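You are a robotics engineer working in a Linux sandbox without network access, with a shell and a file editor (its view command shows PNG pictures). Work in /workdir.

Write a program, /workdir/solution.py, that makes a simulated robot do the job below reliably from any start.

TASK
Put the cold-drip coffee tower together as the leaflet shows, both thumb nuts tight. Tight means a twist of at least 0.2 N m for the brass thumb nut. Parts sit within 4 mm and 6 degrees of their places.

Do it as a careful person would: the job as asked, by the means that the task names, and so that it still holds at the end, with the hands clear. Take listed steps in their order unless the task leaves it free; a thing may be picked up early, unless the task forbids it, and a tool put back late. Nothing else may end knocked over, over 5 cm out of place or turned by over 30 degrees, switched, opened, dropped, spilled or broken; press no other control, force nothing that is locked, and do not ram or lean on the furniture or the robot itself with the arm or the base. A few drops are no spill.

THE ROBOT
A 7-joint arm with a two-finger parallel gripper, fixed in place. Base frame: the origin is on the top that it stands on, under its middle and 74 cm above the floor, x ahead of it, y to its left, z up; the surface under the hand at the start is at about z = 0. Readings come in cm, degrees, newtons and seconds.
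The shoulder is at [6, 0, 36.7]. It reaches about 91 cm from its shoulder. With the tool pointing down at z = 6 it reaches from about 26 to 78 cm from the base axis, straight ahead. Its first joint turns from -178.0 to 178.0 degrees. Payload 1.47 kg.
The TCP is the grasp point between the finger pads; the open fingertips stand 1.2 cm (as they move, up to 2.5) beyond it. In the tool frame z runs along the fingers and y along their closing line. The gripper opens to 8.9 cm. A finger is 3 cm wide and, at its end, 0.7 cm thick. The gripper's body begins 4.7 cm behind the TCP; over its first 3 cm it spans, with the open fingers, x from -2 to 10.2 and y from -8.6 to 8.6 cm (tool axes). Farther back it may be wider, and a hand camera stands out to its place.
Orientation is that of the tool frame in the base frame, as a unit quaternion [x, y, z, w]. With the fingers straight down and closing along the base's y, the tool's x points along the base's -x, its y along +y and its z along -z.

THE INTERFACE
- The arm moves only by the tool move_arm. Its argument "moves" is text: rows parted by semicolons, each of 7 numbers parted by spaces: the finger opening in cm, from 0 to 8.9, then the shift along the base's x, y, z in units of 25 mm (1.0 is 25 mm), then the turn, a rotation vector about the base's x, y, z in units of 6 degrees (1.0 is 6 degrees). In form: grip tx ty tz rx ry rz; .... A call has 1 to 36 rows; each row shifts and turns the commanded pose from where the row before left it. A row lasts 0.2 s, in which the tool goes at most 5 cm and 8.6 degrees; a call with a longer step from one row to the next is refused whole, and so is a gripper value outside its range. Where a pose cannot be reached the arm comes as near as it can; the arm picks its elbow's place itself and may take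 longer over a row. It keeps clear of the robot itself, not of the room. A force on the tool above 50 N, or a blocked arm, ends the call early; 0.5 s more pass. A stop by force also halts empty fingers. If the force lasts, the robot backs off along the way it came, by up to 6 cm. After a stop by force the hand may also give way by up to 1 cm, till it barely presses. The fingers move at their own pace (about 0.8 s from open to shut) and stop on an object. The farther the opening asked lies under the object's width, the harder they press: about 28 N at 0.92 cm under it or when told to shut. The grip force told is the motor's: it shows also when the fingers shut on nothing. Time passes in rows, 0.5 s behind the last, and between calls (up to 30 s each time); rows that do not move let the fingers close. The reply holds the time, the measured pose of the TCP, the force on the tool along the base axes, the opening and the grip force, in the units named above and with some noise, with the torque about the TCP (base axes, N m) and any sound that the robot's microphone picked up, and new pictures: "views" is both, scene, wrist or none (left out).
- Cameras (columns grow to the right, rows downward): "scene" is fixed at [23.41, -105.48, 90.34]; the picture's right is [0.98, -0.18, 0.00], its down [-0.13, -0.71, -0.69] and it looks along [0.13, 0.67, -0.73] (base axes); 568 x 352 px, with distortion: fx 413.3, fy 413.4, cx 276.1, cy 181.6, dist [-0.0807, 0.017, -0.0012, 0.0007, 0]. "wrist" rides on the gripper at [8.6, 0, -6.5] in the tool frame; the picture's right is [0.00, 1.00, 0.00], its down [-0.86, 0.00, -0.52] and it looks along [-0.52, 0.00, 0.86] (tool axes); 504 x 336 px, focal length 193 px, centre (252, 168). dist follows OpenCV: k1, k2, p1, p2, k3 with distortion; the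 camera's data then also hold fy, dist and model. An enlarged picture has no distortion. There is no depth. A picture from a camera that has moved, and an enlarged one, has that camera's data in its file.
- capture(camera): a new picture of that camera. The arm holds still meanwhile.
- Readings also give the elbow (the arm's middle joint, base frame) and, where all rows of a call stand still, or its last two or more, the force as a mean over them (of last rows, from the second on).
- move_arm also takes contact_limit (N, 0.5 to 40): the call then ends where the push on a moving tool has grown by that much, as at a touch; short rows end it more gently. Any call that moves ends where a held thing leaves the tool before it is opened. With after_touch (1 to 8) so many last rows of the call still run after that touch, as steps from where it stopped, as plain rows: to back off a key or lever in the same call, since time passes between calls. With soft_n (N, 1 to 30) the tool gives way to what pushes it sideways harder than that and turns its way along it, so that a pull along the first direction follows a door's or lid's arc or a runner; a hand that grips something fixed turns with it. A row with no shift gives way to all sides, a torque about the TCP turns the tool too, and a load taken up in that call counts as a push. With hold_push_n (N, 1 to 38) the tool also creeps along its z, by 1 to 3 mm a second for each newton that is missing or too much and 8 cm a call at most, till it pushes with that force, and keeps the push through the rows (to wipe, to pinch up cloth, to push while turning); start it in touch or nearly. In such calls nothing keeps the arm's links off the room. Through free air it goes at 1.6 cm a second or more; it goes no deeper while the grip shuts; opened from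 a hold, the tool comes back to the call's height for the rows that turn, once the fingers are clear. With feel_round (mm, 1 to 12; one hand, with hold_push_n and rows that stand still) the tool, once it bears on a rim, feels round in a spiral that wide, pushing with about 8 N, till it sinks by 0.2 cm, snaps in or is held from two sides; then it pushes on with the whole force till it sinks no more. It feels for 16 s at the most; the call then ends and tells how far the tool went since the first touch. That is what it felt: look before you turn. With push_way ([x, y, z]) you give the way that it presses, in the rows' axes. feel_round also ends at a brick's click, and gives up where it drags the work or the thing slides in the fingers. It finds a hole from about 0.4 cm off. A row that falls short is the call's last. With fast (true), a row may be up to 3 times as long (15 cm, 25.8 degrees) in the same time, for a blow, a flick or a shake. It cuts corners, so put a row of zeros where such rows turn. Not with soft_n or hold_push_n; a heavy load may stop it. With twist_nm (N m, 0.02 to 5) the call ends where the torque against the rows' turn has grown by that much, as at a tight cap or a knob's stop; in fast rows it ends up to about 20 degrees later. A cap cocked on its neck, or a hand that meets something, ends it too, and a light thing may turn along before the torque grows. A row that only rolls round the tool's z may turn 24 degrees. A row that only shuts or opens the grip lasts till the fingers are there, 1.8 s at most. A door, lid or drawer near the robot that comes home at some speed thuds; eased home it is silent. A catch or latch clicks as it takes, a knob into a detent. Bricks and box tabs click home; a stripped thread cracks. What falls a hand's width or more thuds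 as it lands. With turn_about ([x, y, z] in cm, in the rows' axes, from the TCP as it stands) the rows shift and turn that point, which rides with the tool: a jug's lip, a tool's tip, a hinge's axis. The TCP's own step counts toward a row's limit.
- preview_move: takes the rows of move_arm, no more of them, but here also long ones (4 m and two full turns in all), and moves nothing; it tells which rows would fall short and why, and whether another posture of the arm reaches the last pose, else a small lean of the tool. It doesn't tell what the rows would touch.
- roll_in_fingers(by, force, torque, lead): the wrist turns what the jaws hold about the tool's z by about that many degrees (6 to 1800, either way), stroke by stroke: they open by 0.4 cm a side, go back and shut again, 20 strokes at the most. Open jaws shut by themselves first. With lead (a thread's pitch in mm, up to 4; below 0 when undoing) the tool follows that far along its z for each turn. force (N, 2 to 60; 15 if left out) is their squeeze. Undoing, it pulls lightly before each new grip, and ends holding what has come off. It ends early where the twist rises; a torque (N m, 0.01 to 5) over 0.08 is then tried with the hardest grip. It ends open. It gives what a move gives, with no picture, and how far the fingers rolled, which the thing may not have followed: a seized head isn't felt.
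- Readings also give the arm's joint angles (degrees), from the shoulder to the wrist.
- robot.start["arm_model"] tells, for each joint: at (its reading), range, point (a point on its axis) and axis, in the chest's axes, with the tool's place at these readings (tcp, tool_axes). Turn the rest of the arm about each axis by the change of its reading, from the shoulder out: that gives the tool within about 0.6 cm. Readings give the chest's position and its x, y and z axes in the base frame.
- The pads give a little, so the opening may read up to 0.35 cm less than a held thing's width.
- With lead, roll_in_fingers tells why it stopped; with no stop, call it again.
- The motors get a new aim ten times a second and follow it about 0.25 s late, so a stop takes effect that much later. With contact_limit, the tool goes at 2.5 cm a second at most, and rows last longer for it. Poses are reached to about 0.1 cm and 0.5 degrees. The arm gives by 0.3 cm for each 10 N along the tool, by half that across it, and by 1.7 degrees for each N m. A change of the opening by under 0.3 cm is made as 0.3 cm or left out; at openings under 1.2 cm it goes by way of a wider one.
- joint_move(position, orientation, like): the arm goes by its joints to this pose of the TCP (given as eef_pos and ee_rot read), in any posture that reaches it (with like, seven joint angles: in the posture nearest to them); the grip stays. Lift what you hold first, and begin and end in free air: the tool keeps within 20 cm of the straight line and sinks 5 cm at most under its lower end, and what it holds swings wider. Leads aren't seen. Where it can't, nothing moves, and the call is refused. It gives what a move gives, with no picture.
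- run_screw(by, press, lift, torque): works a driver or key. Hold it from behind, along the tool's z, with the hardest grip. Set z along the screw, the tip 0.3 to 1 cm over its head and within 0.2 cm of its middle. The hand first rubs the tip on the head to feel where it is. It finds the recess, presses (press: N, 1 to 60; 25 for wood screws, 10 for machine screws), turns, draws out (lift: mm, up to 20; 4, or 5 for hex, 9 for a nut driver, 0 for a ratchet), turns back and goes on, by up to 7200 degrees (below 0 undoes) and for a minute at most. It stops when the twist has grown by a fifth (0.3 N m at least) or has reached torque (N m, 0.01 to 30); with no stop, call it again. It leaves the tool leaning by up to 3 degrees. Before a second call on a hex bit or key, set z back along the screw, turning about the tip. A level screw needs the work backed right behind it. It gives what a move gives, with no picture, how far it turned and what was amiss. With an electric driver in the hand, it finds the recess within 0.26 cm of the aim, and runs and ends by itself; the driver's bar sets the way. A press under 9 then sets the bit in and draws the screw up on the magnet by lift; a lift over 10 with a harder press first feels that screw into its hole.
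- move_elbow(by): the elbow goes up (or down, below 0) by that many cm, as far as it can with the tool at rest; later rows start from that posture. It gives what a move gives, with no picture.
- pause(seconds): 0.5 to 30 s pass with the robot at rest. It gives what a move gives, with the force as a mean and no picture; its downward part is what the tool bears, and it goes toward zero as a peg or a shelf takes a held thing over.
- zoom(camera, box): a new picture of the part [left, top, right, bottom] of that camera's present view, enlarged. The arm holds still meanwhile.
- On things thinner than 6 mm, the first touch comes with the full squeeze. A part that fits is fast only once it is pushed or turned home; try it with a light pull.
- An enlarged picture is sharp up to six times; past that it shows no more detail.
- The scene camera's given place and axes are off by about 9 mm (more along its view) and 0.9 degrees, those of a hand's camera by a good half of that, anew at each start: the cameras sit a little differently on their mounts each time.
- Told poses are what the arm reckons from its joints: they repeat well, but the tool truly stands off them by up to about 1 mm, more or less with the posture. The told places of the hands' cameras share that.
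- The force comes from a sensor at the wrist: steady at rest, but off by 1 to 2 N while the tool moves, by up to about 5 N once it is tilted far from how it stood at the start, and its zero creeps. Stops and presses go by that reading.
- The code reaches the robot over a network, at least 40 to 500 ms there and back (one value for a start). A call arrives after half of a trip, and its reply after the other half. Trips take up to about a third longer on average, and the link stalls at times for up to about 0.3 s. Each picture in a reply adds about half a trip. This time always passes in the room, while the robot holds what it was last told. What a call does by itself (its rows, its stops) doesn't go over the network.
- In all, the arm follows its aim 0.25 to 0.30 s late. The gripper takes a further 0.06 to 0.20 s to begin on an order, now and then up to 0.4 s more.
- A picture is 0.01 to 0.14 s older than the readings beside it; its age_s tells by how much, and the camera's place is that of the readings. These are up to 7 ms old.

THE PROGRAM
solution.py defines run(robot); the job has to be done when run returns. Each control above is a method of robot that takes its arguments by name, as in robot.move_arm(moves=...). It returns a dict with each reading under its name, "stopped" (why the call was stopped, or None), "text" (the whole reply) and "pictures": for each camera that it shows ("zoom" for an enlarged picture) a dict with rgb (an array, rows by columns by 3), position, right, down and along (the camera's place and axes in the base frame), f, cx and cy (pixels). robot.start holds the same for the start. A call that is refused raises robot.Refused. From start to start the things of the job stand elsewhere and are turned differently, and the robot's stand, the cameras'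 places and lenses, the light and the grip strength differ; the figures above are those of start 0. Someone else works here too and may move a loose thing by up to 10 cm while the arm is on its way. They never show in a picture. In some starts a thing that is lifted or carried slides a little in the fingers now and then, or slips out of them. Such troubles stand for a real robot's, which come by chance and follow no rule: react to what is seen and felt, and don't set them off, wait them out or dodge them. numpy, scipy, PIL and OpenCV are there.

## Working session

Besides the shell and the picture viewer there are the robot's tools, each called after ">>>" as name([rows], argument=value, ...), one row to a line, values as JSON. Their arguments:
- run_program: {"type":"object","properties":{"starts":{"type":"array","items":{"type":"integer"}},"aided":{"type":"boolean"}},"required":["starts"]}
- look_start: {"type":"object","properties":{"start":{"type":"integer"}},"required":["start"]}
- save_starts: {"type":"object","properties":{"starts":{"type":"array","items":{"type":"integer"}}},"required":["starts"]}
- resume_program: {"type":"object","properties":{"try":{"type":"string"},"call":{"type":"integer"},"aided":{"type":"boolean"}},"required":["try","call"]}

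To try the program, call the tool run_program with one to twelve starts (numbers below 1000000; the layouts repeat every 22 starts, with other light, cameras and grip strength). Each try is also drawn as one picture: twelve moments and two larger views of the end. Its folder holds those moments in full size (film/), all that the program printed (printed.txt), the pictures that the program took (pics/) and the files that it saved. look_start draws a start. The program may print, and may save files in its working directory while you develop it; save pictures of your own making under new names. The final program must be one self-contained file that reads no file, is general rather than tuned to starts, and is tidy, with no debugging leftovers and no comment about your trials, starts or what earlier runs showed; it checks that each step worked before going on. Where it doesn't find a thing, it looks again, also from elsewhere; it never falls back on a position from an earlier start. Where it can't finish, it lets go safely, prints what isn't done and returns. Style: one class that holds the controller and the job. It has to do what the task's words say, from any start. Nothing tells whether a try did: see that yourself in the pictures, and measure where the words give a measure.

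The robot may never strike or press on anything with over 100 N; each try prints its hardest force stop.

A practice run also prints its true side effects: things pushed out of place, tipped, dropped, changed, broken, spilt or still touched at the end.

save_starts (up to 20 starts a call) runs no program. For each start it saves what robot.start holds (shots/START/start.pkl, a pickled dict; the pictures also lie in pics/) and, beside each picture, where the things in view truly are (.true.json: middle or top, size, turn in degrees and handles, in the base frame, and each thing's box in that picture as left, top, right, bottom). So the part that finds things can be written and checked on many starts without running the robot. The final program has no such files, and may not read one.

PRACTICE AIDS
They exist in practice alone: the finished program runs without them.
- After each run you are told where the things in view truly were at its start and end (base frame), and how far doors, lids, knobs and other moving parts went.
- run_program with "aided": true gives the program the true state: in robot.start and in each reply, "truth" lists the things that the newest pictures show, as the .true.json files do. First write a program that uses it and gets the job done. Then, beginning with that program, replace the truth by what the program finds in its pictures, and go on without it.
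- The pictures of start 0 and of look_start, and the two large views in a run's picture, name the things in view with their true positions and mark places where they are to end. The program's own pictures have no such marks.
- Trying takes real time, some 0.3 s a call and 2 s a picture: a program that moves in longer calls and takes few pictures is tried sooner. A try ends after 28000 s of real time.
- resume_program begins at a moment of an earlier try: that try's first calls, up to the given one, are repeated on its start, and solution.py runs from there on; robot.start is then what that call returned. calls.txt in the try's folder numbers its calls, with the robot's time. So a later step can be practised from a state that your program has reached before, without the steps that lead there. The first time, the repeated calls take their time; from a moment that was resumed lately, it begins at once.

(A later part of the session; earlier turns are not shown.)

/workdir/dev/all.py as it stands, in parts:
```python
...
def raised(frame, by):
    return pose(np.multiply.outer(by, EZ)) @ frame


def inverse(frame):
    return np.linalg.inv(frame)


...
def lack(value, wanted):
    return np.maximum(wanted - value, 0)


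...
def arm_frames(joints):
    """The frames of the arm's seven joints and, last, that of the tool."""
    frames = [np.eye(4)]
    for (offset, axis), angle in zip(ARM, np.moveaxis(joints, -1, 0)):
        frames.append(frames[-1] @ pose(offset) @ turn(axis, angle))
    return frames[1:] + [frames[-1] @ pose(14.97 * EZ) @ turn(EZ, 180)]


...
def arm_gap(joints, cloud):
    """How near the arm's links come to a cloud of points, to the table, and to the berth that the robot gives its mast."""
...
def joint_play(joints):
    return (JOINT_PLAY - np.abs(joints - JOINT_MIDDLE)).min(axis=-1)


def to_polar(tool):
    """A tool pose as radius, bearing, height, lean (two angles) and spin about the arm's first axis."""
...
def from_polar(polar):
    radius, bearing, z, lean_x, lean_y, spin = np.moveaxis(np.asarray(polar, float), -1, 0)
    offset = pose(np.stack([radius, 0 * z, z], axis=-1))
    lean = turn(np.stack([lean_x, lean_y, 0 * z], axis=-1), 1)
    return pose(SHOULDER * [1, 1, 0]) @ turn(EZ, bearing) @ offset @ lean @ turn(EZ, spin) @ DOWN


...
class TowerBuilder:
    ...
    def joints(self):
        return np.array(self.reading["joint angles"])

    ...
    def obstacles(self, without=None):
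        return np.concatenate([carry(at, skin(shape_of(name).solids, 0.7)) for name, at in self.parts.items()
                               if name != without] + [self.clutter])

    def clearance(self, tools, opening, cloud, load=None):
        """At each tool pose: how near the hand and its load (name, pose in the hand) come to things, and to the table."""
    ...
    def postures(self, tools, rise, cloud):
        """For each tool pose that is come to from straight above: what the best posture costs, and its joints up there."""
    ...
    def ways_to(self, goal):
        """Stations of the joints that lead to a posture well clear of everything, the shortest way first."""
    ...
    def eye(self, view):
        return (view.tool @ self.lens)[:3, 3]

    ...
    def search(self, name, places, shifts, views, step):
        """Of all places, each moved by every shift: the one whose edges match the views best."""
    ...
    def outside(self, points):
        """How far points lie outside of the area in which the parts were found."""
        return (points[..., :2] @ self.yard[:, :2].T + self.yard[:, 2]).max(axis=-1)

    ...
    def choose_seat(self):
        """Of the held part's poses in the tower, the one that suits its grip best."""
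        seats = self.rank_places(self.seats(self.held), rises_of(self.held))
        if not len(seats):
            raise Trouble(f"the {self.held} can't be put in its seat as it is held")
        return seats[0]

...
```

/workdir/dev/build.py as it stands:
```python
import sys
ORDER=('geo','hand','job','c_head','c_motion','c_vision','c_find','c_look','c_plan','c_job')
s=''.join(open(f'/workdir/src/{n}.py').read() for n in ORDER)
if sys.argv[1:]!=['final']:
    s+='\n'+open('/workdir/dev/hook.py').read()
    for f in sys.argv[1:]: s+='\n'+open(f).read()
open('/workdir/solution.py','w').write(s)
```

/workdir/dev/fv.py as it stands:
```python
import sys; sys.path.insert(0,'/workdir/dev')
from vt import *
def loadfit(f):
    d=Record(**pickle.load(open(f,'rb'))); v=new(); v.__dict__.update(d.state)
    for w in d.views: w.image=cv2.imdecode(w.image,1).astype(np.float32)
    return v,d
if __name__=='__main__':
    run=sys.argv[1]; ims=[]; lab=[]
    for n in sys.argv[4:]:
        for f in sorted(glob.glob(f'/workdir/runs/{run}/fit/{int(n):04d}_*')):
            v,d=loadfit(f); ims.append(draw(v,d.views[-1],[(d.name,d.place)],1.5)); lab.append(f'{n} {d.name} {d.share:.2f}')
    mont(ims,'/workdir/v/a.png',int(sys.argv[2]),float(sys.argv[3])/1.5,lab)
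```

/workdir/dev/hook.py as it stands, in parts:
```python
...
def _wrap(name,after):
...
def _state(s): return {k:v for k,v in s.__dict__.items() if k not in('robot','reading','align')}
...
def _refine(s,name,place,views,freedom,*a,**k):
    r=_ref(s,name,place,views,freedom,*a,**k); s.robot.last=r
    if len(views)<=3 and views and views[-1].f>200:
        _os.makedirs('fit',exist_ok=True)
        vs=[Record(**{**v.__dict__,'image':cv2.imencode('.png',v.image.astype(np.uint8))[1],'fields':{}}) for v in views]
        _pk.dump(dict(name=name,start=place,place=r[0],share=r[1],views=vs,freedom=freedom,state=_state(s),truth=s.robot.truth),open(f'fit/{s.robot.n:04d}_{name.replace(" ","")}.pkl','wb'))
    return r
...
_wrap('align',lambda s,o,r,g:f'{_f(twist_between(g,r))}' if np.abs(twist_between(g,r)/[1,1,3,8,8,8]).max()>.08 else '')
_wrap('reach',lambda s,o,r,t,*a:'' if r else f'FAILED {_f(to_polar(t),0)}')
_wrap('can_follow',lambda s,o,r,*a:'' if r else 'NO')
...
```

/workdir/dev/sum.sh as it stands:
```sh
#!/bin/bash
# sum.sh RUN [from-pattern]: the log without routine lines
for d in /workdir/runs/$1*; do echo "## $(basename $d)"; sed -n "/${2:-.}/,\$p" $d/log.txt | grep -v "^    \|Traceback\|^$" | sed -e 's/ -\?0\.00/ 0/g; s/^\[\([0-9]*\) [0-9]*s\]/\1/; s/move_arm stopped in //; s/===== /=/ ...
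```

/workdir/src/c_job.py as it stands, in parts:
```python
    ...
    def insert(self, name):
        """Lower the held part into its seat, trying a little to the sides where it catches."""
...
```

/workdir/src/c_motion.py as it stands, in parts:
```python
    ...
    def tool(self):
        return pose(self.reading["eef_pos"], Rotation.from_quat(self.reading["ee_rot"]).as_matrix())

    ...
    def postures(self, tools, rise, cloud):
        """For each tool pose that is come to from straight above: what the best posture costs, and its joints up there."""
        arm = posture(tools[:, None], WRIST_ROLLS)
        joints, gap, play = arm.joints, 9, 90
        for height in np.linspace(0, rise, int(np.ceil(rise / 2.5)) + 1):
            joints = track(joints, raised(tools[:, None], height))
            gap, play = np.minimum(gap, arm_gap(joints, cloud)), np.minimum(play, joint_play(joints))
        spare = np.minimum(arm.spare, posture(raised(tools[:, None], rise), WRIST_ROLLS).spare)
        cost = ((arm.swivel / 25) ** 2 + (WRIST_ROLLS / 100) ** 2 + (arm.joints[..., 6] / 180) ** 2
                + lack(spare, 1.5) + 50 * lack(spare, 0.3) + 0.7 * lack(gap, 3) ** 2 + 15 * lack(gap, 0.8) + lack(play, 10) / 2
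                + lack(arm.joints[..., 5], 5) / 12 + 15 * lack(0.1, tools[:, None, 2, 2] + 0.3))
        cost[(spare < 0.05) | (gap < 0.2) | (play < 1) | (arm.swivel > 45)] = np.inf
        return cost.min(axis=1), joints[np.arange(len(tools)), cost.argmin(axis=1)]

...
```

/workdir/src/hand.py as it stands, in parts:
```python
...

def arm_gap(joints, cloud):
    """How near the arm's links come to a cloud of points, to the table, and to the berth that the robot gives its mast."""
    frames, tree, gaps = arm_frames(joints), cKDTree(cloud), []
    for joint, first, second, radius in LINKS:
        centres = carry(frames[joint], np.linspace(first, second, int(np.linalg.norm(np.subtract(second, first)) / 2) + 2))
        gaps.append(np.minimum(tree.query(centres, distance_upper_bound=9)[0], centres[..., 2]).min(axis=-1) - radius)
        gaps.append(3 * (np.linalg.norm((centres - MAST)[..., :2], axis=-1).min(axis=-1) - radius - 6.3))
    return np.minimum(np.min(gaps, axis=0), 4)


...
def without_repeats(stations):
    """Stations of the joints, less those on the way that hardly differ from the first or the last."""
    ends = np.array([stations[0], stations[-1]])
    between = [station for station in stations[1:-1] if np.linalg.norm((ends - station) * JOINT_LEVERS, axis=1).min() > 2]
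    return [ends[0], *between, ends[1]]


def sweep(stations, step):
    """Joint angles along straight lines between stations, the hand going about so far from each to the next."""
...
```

```bash
cd /workdir && tail -8 runs/026_start4/log.txt | cut -c1-200; grep -n "def survey" -A32 src/c_look.py
```

```text
    - lack(5, self.outside(place[:3, 3])) / 100 * (name == "valve")
              ~~~~~~~~~~~~^^^^^^^^^^^^^^
  File "solution.py", line 1165, in outside
    return (points[..., :2] @ self.yard[:, :2].T + self.yard[:, 2]).max(axis=-1)
                              ~~~~~~~~~^^^^^^^
TypeError: 'NoneType' object is not subscriptable

[37 34s] END [] t 41.1
60:    def survey(self):
61-        """Find the stand, the loose parts and what else is in the way, straying only a little from ground seen to be open."""
62-        scene = self.robot.start["pictures"]["scene"]
63-        gaze = scene["position"] - scene["along"] * scene["position"][2] / scene["along"][2]
64-        ahead, open_ground = to_polar(pose(gaze)) * np.eye(6)[1], [gaze, SHOULDER + EY, SHOULDER - EY]
65-        self.corner = gaze[:2] - CELL * MAP_SIZE / 2
66-        self.leave_start()
67-        views, stations, waiting = [], AHEAD + ahead, np.zeros((0, 6))
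68-        for pattern in (ASIDE, AGAIN):
69-            waiting = np.r_[waiting, pattern + ahead, np.multiply(pattern, [1, -1, 1, 1, 1, -1]) + ahead]
70-            while True:
71-                if len(stations):
72-                    self.lookouts += list(stations)
73-                    views += self.look_from(stations)
74-                    self.find_upright(views)
75-                found = [at[:3, 3] for at in self.parts.values()]
76-                self.yard = ConvexHull(np.array(open_ground + found)[:, :2]).equations
77-                near = self.near_yard(waiting)
78-                stations, waiting = waiting[near], waiting[~near]
79-                if not len(stations):
80-                    break
81-            if "valve" not in self.parts and (valve := self.find("valve", views, {})) is not None:
82-                self.parts["valve"] = valve
83-            if set(STEPS) < set(self.parts):
84-                break
85-        if "stand" not in self.parts:
86-            raise Trouble("the stand was not found")
87-        self.yard = ConvexHull(self.obstacles()[:, :2]).equations
88-        self.clutter = self.find_clutter(views)
89-
90-    def find_upright(self, views):
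91-        """Find afresh all parts but the valve. The first time that the stand is seen, closer views of it are added."""
92-        if "stand" not in self.parts:
```

```bash
cd /workdir && python3 - <<'EOF'
def sub(path, old, new):
    s=open(path).read(); assert s.count(old)==1,(path,old,s.count(old)); open(path,'w').write(s.replace(old,new))
sub('src/c_find.py','''                         - lack(5, self.outside(place[:3, 3])) / 100 * (name == "valve")
''','''                         - (lack(5, self.outside(place[:3, 3])) / 100 if name == "valve" else 0)
''')
EOF
python3 dev/build.py
```

```text
(no output)
```

>>> run_program(starts=[13,0], aided=true)

```text
start 13: the program ran to its end; ended at 662 s after 316 calls; force stops 0; side effects: none; picture: runs/027_start13/film.png
truly, at the start (base frame, cm): coffee tower stand middle [41.2, -12.0, 12.1], turned 130.0 degrees; clear beaker middle [54.3, -32.7, 3.4], turned 43.0 degrees; dark shelf middle [59.2, -25.3, 0.7], turned 140.0 degrees; amber grounds cup middle [58.9, 5.1, 3.7], turned -21.0 degrees; coffee filter middle [71.0, -21.0, 3.0], turned -3.0 degrees; pale shelf middle [25.4, 12.4, 0.7], turned 140.0 degrees; blue water tank middle [36.0, 14.8, 4.6], turned -11.0 degrees; wooden tank lid middle [28.6, 31.4, 1.0], turned -24.0 degrees; brass drip valve middle [42.0, 25.2, 0.8], turned -131.0 degrees; brass thumb nut middle [28.4, -3.3, 0.8], turned 6.0 degrees; brass thumb nut middle [43.0, 11.6, 0.8], turned 28.0 degrees; wooden valve holder middle [39.9, 22.9, 2.0], turned 139.0 degrees
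truly, at the end (base frame, cm): coffee tower stand middle [41.2, -12.0, 12.1], turned 130.0 degrees; clear beaker middle [41.2, -12.0, 5.8], turned 49.0 degrees; dark shelf middle [41.3, -12.1, 12.1], turned -50.0 degrees; amber grounds cup middle [41.3, -12.1, 13.9], turned -5.0 degrees; coffee filter middle [41.3, -12.1, 16.2], turned 67.0 degrees; pale shelf middle [25.4, 12.3, 0.7], turned 140.0 degrees; blue water tank middle [36.0, 14.8, 4.6], turned -11.0 degrees; wooden tank lid middle [28.6, 31.4, 1.0], turned -24.0 degrees; brass drip valve middle [42.0, 25.2, 0.8], turned -131.0 degrees; brass thumb nut middle [28.4, -3.3, 0.8], turned 6.0 degrees; brass thumb nut middle [43.0, 11.6, 0.8], turned 28.0 degrees; wooden valve holder middle [39.9, 22.9, 2.0], turned 139.0 degrees; tall bamboo post middle [5.6, 37.4, 9.4], turned 140.0 degrees; red strainer middle [14.4, 44.1, 2.5], turned 135.0 degrees; tallest bamboo post middle [-5.5, 36.2, 11.5], turned 144.0 degrees; medium bamboo post middle [-7.7, 44.0, 7.2], turned 136.0 degrees
Trying again: there is no free way for the arm.
Trying again: there is no free way for the arm.
Trying again: the seat of the pale shelf is not to be seen.
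Trying again: the pale shelf can't be set down as it is held.
Trying again: the pale shelf can't be set down as it is held.
Trying again: the pale shelf can't be set down as it is held.
Trying again: the pale shelf can't be set down as it is held.
Trying again: the pale shelf can't be set down as it is held.
Giving up: the pale shelf could not be fitted.
Not done: pale shelf, nut 1, nut 2, tank, lid, valve.

start 0: the program ran to its end; ended at 1087 s after 448 calls; force stops 1, the hardest at 50 N; side effects: none; picture: runs/027_start0/film.png
truly, at the start (base frame, cm): coffee tower stand middle [44.1, -34.7, 12.1], turned -40.0 degrees; clear beaker middle [20.6, -28.3, 3.4], turned -139.0 degrees; dark shelf middle [24.4, -8.8, 0.7], turned 6.0 degrees; amber grounds cup middle [26.2, -40.3, 3.7], turned 59.0 degrees; coffee filter middle [34.4, -43.2, 3.0], turned 123.0 degrees; pale shelf middle [64.7, -45.8, 0.7], turned -26.0 degrees; blue water tank middle [37.3, -53.7, 4.6], turned 146.0 degrees; wooden tank lid middle [54.1, -51.5, 1.0], turned -138.0 degrees; brass drip valve middle [58.2, -63.3, 0.7], turned 170.0 degrees; brass thumb nut middle [29.5, -47.0, 0.8], turned 146.0 degrees; brass thumb nut middle [57.7, -31.0, 0.8], turned 131.0 degrees; wooden valve holder middle [48.4, -61.9, 2.0], turned -40.0 degrees
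truly, at the end (base frame, cm): coffee tower stand middle [44.1, -34.7, 12.1], turned -40.0 degrees; clear beaker middle [44.3, -34.7, 5.8], turned -106.0 degrees; dark shelf middle [44.2, -34.7, 12.1], turned 140.0 degrees; amber grounds cup middle [44.3, -34.7, 13.9], turned 151.0 degrees; coffee filter middle [44.3, -34.8, 16.2], turned 119.0 degrees; pale shelf middle [44.2, -34.6, 22.1], turned -40.0 degrees; blue water tank middle [37.3, -53.7, 4.6], turned 146.0 degrees; wooden tank lid middle [54.1, -51.5, 1.0], turned -138.0 degrees; brass drip valve middle [58.2, -63.3, 0.7], turned 170.0 degrees; brass thumb nut middle [49.3, -39.1, 23.6], turned 74.0 degrees; brass thumb nut middle [38.9, -30.3, 23.6], turned 56.0 degrees
Trying again: the nut 2 slipped out of the fingers.
Trying again: the nut 2 is not home.
Trying again: the nut 2 is not home.
Trying again: the nut 2 is not home.
Trying again: the nut 2 is not home.
Trying again: the nut 2 is not home.
Giving up: the nut 2 could not be fitted.
Not done: nut 2, tank, lid, valve.
```

```bash
cd /workdir && N=50 W=150 dev/sum.sh 027
```

```text
## 027_start0
46 survey lens [-0.08 0.31 0.47 0.26 0.07 0.24] missing set() clutter 194
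46 choose_grasp valve cost inf 1s 
46 choose_grasp valve cost inf 1s 
46=beaker 
60 take beaker True F27.6
78 measure_held q0.86 [0.01 0 0.31 0 0.04 0] w5.68
87 insert tries 2
89 review beaker True q0.90 [0.16 -0.01 0.01 -0.04 -0.08 0]
89=darkshelf 
89 choose_grasp dark shelf cost 13.3 2s pick [26 -18 3 -16 37 -156] w5.6 grip [-6.8 0.0 2.9]
112   stopped: row 7: touch [34.33, -14.77, 2.92]
114 put_aside dark shelf at [32 -28 0]
152=cup 187=filter 
207 inspect cup True q0.67 [0.05 0.01 0]
223=paleshelf 
246 measure_held q0.59 [-0.06 -0.01 0.45 0 -4.13 0] w5.6
251 measure_held q0.61 [-0.00 0 0.01 0 -0.02 0] w5.6
256=nut1 1000.0 990.0 181.0T 45.0 301=nut2 
317   stopped: row 8: the held thing left the tool [57.82, -30.83, 9.4]
317 TROUBLE the nut 2 slipped out of the fingers [58 -31 9]
330 relocate nut 2 [53.59 -31.37 0]
337 inspect nut 2 True q0.59 [0.08 0.04 0] TRUTH-ERR [0.2 0.2 0.0] tilt -180
342 inspect nut 2 False q0.48 [0.00 0 0] TRUTH-ERR [0.2 0.2 0.0] tilt -180
343 take nut 2 False F0.0
343 choose_grasp nut 2 cost 7.4 1s pick [57 -33 3 -30 5 81] w2.7 grip [0.4 0.0 3.3]
348 inspect nut 2 True q0.53 [0.03 0.09 0] TRUTH-ERR [0.2 0.3 0.0] tilt -180
353 inspect nut 2 True q0.59 [0.90 0.57 0] TRUTH-ERR [1.1 0.8 0.0] tilt -180
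354 take nut 2 False F0.0
359 inspect nut 2 True q0.73 [-1.08 -0.82 0] TRUTH-ERR [0.0 0.0 0.0] tilt -180
359 take nut 2 False F0.1
359 choose_grasp nut 2 cost 8.8 1s pick [57 -33 3 -40 6 -99] w2.7 grip [-0.5 0.0 3.3]
364 inspect nut 2 True q0.76 [0.02 0.01 0] TRUTH-ERR [0.0 0.0 0.0] tilt -180
369 inspect nut 2 True q0.63 [0.00 0 0] TRUTH-ERR [0.0 0.0 0.0] tilt -180
372 measure_held q0.73 [0.02 -0.02 0.02 0 0 0] w2.64 TRUTH-ERR [-0.0 0.0 -0.2] tilt -180
382 measure_held q0.73 [-0.01 0.01 0.05 0 0.45 0] w2.64 TRUTH-ERR [-0.0 0.0 -0.2] tilt -179
386 measure_held q0.67 [-0.03 -0.01 -0.04 0 -1.00 0] w2.64 TRUTH-ERR [-0.1 0.0 -0.3] tilt -178
398 inspect nut 2 False q0.55 [0.00 0 0] TRUTH-ERR [-0.0 0.0 0.8] tilt -180
401 review nut 2 True q0.56 [0.18 -0.24 -0.10 1.42 3.42 0.16] TRUTH-ERR [0.2 -0.2 0.7] tilt -176
405 inspect nut 2 False q0.54 [0.00 0 0] TRUTH-ERR [0.1 -0.2 0.7] tilt -180
408 review nut 2 True q0.62 [0.04 -0.07 -0.01 -2.16 2.01 0.11] TRUTH-ERR [0.2 -0.2 0.7] tilt -177
412 inspect nut 2 False q0.55 [0.00 0 0] TRUTH-ERR [0.2 -0.3 0.7] tilt -180
419 review nut 2 True q0.64 [-0.18 0.12 0.01 -4.16 -0.81 -0.03] TRUTH-ERR [-0.0 -0.1 0.7] tilt -176
423 inspect nut 2 True q0.56 [0.37 -0.25 0] TRUTH-ERR [0.4 -0.4 0.7] tilt -180
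0.0 1000.0 950.0 45.0 
433 review nut 2 True q0.76 [-0.41 0.42 -0.32 -2.60 -1.45 -0.10] TRUTH-ERR [0.0 -0.0 -0.3] tilt -177
437 inspect nut 2 True q0.56 [0.10 -0.06 0] TRUTH-ERR [0.2 -0.1 -0.0] tilt -180
1000.0 950.0 900.0 45.0 
446 review nut 2 True q0.74 [-0.21 0.08 -0.20 -0.64 -0.62 -0.05] TRUTH-ERR [-0.1 0.1 -0.2] tilt -179
446 TROUBLE the nut 2 could not be fitted [39 -30 33]
448 END ['beaker', 'dark shelf', 'cup', 'filter', 'pale shelf', 'nut 1'] t 1086.7
## 027_start13
66 survey lens [0.36 0.36 0.34 -0.23 0.13 -0.21] missing set() clutter 429
66 choose_grasp valve cost 10.7 1s pick [43 42 3 -10 -1 -81] w2.2 grip [-1.6 -0.0 9.6]
66=beaker 
81 take beaker True F25.7
100=darkshelf 
125 reach FAILED [41 -22 15 -9 -18 -28]
125 TROUBLE there is no free way for the arm [43 -6 33]
134 put_aside dark shelf at [54 -9 0]
155 reach FAILED [41 -22 15 -9 -18 -28]
155 TROUBLE there is no free way for the arm [36 -10 33]
165 put_aside dark shelf at [54 -9 0]
186 measure_held q0.88 [-0.08 -0.01 0.47 0 3.65 0] w5.61
200=cup 238=filter 271=paleshelf 
288 reach FAILED [42 -6 30 -14 -14 -44]
288 reach FAILED [42 -6 36 -14 -14 -44]
289 reach FAILED [32 -33 30 -6 -19 -17]
296 find_tower [0.00 0 0 0 0 0]
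296 reach FAILED [42 -6 30 -14 -14 -44]
296 reach FAILED [42 -6 36 -14 -14 -44]
297 reach FAILED [32 -33 30 -6 -19 -17]
300 TROUBLE the seat of the pale shelf is not to be seen [24 13 10]
302 reach FAILED [61 -16 3 -14 -14 -44]
302 reach FAILED [57 -9 3 -12 -16 -36]
302 reach FAILED [59 -14 3 -19 -5 -76]
302 TROUBLE the pale shelf can't be set down as it is held [24 13 10]
304 reach FAILED [61 -16 3 -14 -14 -44]
304 reach FAILED [57 -11 3 -11 -16 -34]
304 reach FAILED [59 -14 3 -19 -5 -76]
304 TROUBLE the pale shelf can't be set down as it is held [24 13 10]
306 reach FAILED [61 -16 3 -14 -14 -44]
306 reach FAILED [57 -11 3 -11 -16 -34]
306 reach FAILED [59 -14 3 -19 -5 -76]
306 TROUBLE the pale shelf can't be set down as it is held [24 13 10]
308 reach FAILED [61 -16 3 -14 -14 -44]
308 reach FAILED [60 -18 3 -19 -6 -72]
308 reach FAILED [59 -14 3 -19 -5 -76]
308 TROUBLE the pale shelf can't be set down as it is held [24 13 10]
310 reach FAILED [61 -16 3 -14 -14 -44]
310 reach FAILED [60 -18 3 -19 -6 -72]
310 reach FAILED [59 -14 3 -19 -5 -76]
310 TROUBLE the pale shelf can't be set down as it is held [24 13 10]
310 TROUBLE the pale shelf could not be fitted [24 13 10]
312 reach FAILED [61 -16 3 -14 -14 -44]
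312 reach FAILED [60 -18 3 -19 -6 -72]
312 reach FAILED [59 -14 3 -19 -5 -76]
312 TROUBLE the pale shelf can't be set down as it is held [24 13 10]
313   stopped: row 20: touch [24.21, 13.23, 2.77]
315 reach FAILED [23 36 16 -19 -5 -76]
315 reach FAILED [23 36 22 -19 -5 -76]
316 END ['beaker', 'dark shelf', 'cup', 'filter'] t 661.5
```

```bash
cd /workdir && ls runs/027_start13/fit | sed -n '/012/p;/028/p' | tr '\n' ' '; grep -E "^(12[0-5]|28[5-8]) " runs/027_start13/raw.txt | sed -E "s/\{.*'eef_pos'/ /; s/'contact_force.*'joint angles'//" | cut -c1-150; cat > dev/t_way.py <<'EOF'
import sys,re; sys.path.insert(0,'/workdir/dev')
from fv import *
_f=lambda a,d=0:'['+' '.join(f'{v:.{d}f}' for v in np.ravel(a))+']'
def at(run,call):
    f=[f for f in sorted(glob.glob(f'/workdir/runs/{run}/fit/*')) if int(f.split('/')[-1][:4])<=call][-1]; v,d=loadfit(f)
    for l in open(f'/workdir/runs/{run}/raw.txt'):
        if int(l.split()[0])>call: break
        m=re.search(r"'gripper_width': ([0-9.]*).*'joint angles': (\[[^\]]*\])",l)
        if m: j=np.array(eval(m.group(2))); w=float(m.group(1))
    T=arm_frames(j)[-1]; v.reading={'joint angles':j,'gripper_width':w,'eef_pos':T[:3,3],'ee_rot':Rotation.from_matrix(T[:3,:3]).as_quat()}; v.aim=T
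    return v
if __name__=='__main__':
    v=at(sys.argv[1],int(sys.argv[2])); goal=from_polar(eval(sys.argv[3])); rise=float(sys.argv[4]); cloud=v.obstacles()
    c,j=v.postures(goal[None],rise,cloud); print('now',_f(v.joints),'goal',_f(j[0]),c)
    for n,J in (('now',v.joints[None]),('goal',j)): print(n,v.clearance(arm_frames(J)[-1],v.reading['gripper_width'],cloud,v.load),arm_gap(J,cloud),arm_gap(J,cloud[:1]),joint_play(J))
    t=time.time(); w=next(v.ways_to(j[0]),None); print(None if w is None else [_f(x) for x in w],time.time()-t)
EOF
python3 dev/t_way.py 027_start13 125 "[41,-22,15,-9,-18,-28]" 13.8; python3 dev/t_way.py 027_start13 288 "[42,-6,30,-14,-14,-44]" 0
```

```text
0123_stand.pkl 0125_darkshelf.pkl 0127_darkshelf.pkl 120 joint_move  : [43.07, -6.3, 33.17], : [-10.8, -18.1, 1.1, 134.5, 0.3, 63.6, 98.8]} 
121 pause  : [43.08, -6.31, 33.18], : [-10.8, -18.0, 1.0, 134.5, 0.3, 63.6, 98.8]} 
122 pause  : [43.08, -6.31, 33.18], : [-10.8, -18.0, 1.0, 134.5, 0.3, 63.6, 98.8]} 
123 zoom {'camera': 'wrist', 'box': [122, 15, 347, 165]} {} 
124 pause  : [43.08, -6.31, 33.18], : [-10.8, -18.0, 1.0, 134.5, 0.3, 63.6, 98.8]} 
125 zoom {'camera': 'wrist', 'box': [80, 118, 407, 336]} {} 
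285 move_arm  : [24.2, 13.34, 2.79], : [69.5, 31.1, 5.8, 162.9, 76.6, -21.6, 40.5]} 
286 pause  : [24.2, 13.34, 2.79], : [69.5, 31.1, 5.8, 162.9, 76.6, -21.6, 40.5]} 
287 zoom {'camera': 'wrist', 'box': [0, 0, 504, 336]} {} 
288 move_arm  : [24.11, 13.3, 9.84], : [56.6, 16.7, 16.2, 156.2, 122.7, -27.5, -12.0]} 
now [-11 -18 1 134 0 64 99] goal [-13 -20 -6 149 -21 34 47] [0.37815066]
now (array([5.41877671]), array([9.])) [4.] [4.] [35.5]
goal (array([1.65016911]), array([9.])) [4.] [4.] [20.7300186]
['[-11 -18 1 134 0 64 99]', '[-23 -24 5 145 -12 41 39]', '[-13 -20 -6 149 -21 34 47]'] 0.03239321708679199
now [57 17 16 156 123 -28 -12] goal [-13 -16 12 142 -18 42 62] [0.1405973]
now (array([5.00969601]), array([7.25442832])) [4.] [4.] [13.8]
goal (array([8.10312186]), array([9.])) [4.] [4.] [27.50580439]
['[57 17 16 156 123 -28 -12]', '[38 -17 8 141 -21 56 97]', '[-13 -16 12 142 -18 42 62]'] 0.042830705642700195
```

```bash
cd /workdir && cat > /tmp/t.py <<'EOF'
import sys; sys.path.insert(0,'/workdir/dev')
from t_way import *
from t_way import _f
v=at('027_start13',125); t=v.choose_seat(); goal=raised(t,1)@inverse(v.in_hand); cloud=v.obstacles()
print(_f(to_polar(goal),1)); c,j=v.postures(goal[None],13.8,cloud); print(c,_f(j[0]))
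print(_f(to_polar(arm_frames(j[0])[-1]),1))
print(v.clearance(arm_frames(j)[-1],5.6,cloud,v.load))
w=next(v.ways_to(j[0]),None); print(w)
EOF
python3 /tmp/t.py; grep -n "REFUSED\|NO" runs/027_start13/log.txt | head
```

```text
[41.0 -21.9 15.3 -9.4 -17.8 -27.8]
[0.29807601] [123 25 -141 149 10 34 24]
[40.9 -21.8 29.2 -9.3 -17.8 -27.9]
(array([2.04317576]), array([9.]))
None
```

```bash
cd /workdir && python3 - <<'EOF'
def sub(path, old, new):
    s=open(path).read(); assert s.count(old)==1,(path,old,s.count(old)); open(path,'w').write(s.replace(old,new))
sub('src/hand.py','''def arm_gap(''','''def unflipped(joints):
    """The same postures, with the shoulder's joints set so that the upper arm is not rolled over."""
    over = np.sign(joints[..., 2:3]) * (np.abs(joints[..., 2:3]) > 90)
    return (joints * (1 - 2 * np.abs(over) * np.eye(7)[1]) + 180 * over * [1, 0, -1, 0, 0, 0, 0] + 180) % 360 - 180


def arm_gap(''')
sub('src/c_motion.py','return cost.min(axis=1), joints[np.arange(len(tools)), cost.argmin(axis=1)]','return cost.min(axis=1), unflipped(joints[np.arange(len(tools)), cost.argmin(axis=1)])')
sub('dev/hook.py','''_wrap('reach',lambda s,o,r,t,*a:'' if r else f'FAILED {_f(to_polar(t),0)}')''','''_wrap('reach',lambda s,o,r,t,*a:'' if r else (_pk.dump((_state(s),{k:v for k,v in s.reading.items() if k!='pictures'},t,a),open(f'noway_{s.robot.n}.pkl','wb')),f'FAILED {_f(to_polar(t),0)}')[1])''')
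sub('dev/hook.py',"views[-1].f>200","(views[-1].f>200 or s.held==name)")
EOF
cat > /tmp/t.py <<'EOF'
import sys; sys.path.insert(0,'/workdir/dev')
from t_way import *
from t_way import _f
v=at('027_start13',125); t=v.choose_seat(); goal=raised(t,1)@inverse(v.in_hand); cloud=v.obstacles()
c,j=v.postures(goal[None],13.8,cloud); print(c,_f(j[0]),_f(to_polar(arm_frames(j[0])[-1]),1),next(v.ways_to(j[0]),None) is not None)
T=at('027_start13',285).tool; v=at('027_start13',288); v.held='pale shelf'; v.in_hand=inverse(T)@v.parts.pop('pale shelf'); cloud=v.obstacles()
goal=from_polar([42,-6,30,-14,-14,-44]); c,j=v.postures(goal[None],0,cloud); print(c,_f(j[0]))
print(v.clearance(v.tool[None],5.6,cloud,v.load),v.clearance(v.tool[None],5.6,cloud), v.in_hand.round(1))
print(next(v.ways_to(j[0]),None))
for routes in v.routes(to_polar(v.tool), to_polar(goal)):
    for r in routes[:12]:
        cost,J=v.postures(from_polar(r),0,cloud); way=without_repeats([v.joints,*J,j[0]]); S=sweep(way,3); T=arm_frames(S)[-1]
        g,h=v.clearance(T,5.6,cloud,v.load); print(_f(cost,1),_f(J[0]),'gap %.1f@%d h %.1f arm %.1f play %.1f'%(g.min(),g.argmin(),h.min(),arm_gap(S,cloud).min(),joint_play(S).min()))
    break
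EOF
python3 /tmp/t.py
```

```text
[0.29807601] [-57 -25 39 149 10 34 24] [40.9 -21.8 29.2 -9.3 -17.8 -27.9] True
[0.1405973] [-13 -16 12 142 -18 42 62]
(array([3.03930893]), array([7.04937625])) (array([5.00980798]), array([7.25269957])) [[-0.9  0.   0.3  0.4]
 [ 0.   1.   0.  -0. ]
 [-0.3  0.  -0.9  3.1]
 [ 0.   0.   0.   1. ]]
None
[2.2 0.1] [55 -53 1 164 -20 73 102] gap -0.7@3 h 6.2 arm 4.0 play 6.3
[3.3 2.2 0.1] [18 -1 23 165 -57 23 135] gap -0.7@29 h 3.8 arm 4.0 play 4.9
[0.3 0.1] [47 -34 3 154 -21 61 99] gap -0.7@3 h 5.9 arm 4.0 play 13.8
[3.3 0.3 0.1] [18 -1 23 165 -57 23 135] gap -0.7@29 h 3.8 arm 4.0 play 4.9
[0.3 0.1] [38 -17 8 141 -21 56 97] gap -0.6@3 h 5.4 arm 4.0 play 13.8
[3.3 0.3 0.1] [18 -1 23 165 -57 23 135] gap -0.7@29 h 3.8 arm 4.0 play 4.9
[0.3 0.1] [56 -54 0 158 -20 79 100] gap -0.7@3 h 6.1 arm 4.0 play 12.4
[3.3 0.3 0.1] [18 -1 23 165 -57 23 135] gap -0.7@29 h 3.8 arm 4.0 play 4.9
[0.3 0.1] [49 -36 2 149 -20 69 97] gap -0.6@3 h 5.9 arm 4.0 play 13.8
[3.3 0.3 0.1] [18 -1 23 165 -57 23 135] gap -0.7@29 h 3.8 arm 4.0 play 4.9
[0.3 0.1] [42 -19 5 136 -20 63 95] gap -0.7@3 h 5.4 arm 4.0 play 13.8
[3.3 0.3 0.1] [18 -1 23 165 -57 23 135] gap -0.7@29 h 3.8 arm 4.0 play 4.9
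```

```bash
cd /workdir && rm -f v/a.png && python3 dev/fv.py 027_start0 3 0.8 313 337 342 364 369 423 && ls runs/027_start0/fit | grep nut2 | tr '\n' ' '; grep -n "passed its limit" runs/027_start0/raw.txt | cut -c1-100
```

```text
0308_nut2.pkl 0313_nut2.pkl 0316_nut2.pkl 0337_nut2.pkl 0342_nut2.pkl 0348_nut2.pkl 0353_nut2.pkl 0359_nut2.pkl 0364_nut2.pkl 0369_nut2.pkl 0372_nut2.pkl 0382_nut2.pkl 0386_nut2.pkl 0389_nut2.pkl 0398_nut2.pkl 0401_nut2.pkl 0405_nut2.pkl 0408_nut2.pkl 0412_nut2.pkl 0415_nut2.pkl 0419_nut2.pkl 0423_nut2.pkl 0432_nut2.pkl 0433_nut2.pkl 0437_nut2.pkl 0446_nut2.pkl 478:425 roll_in_fingers {'by': 1000, 'torque': 0.23, 'lead': 1.25} {'time': 736.8, 'eef_pos': [39.36
491:stopped: the force on the tool passed its limit at 50 N (the readings are from after the stop); 
```

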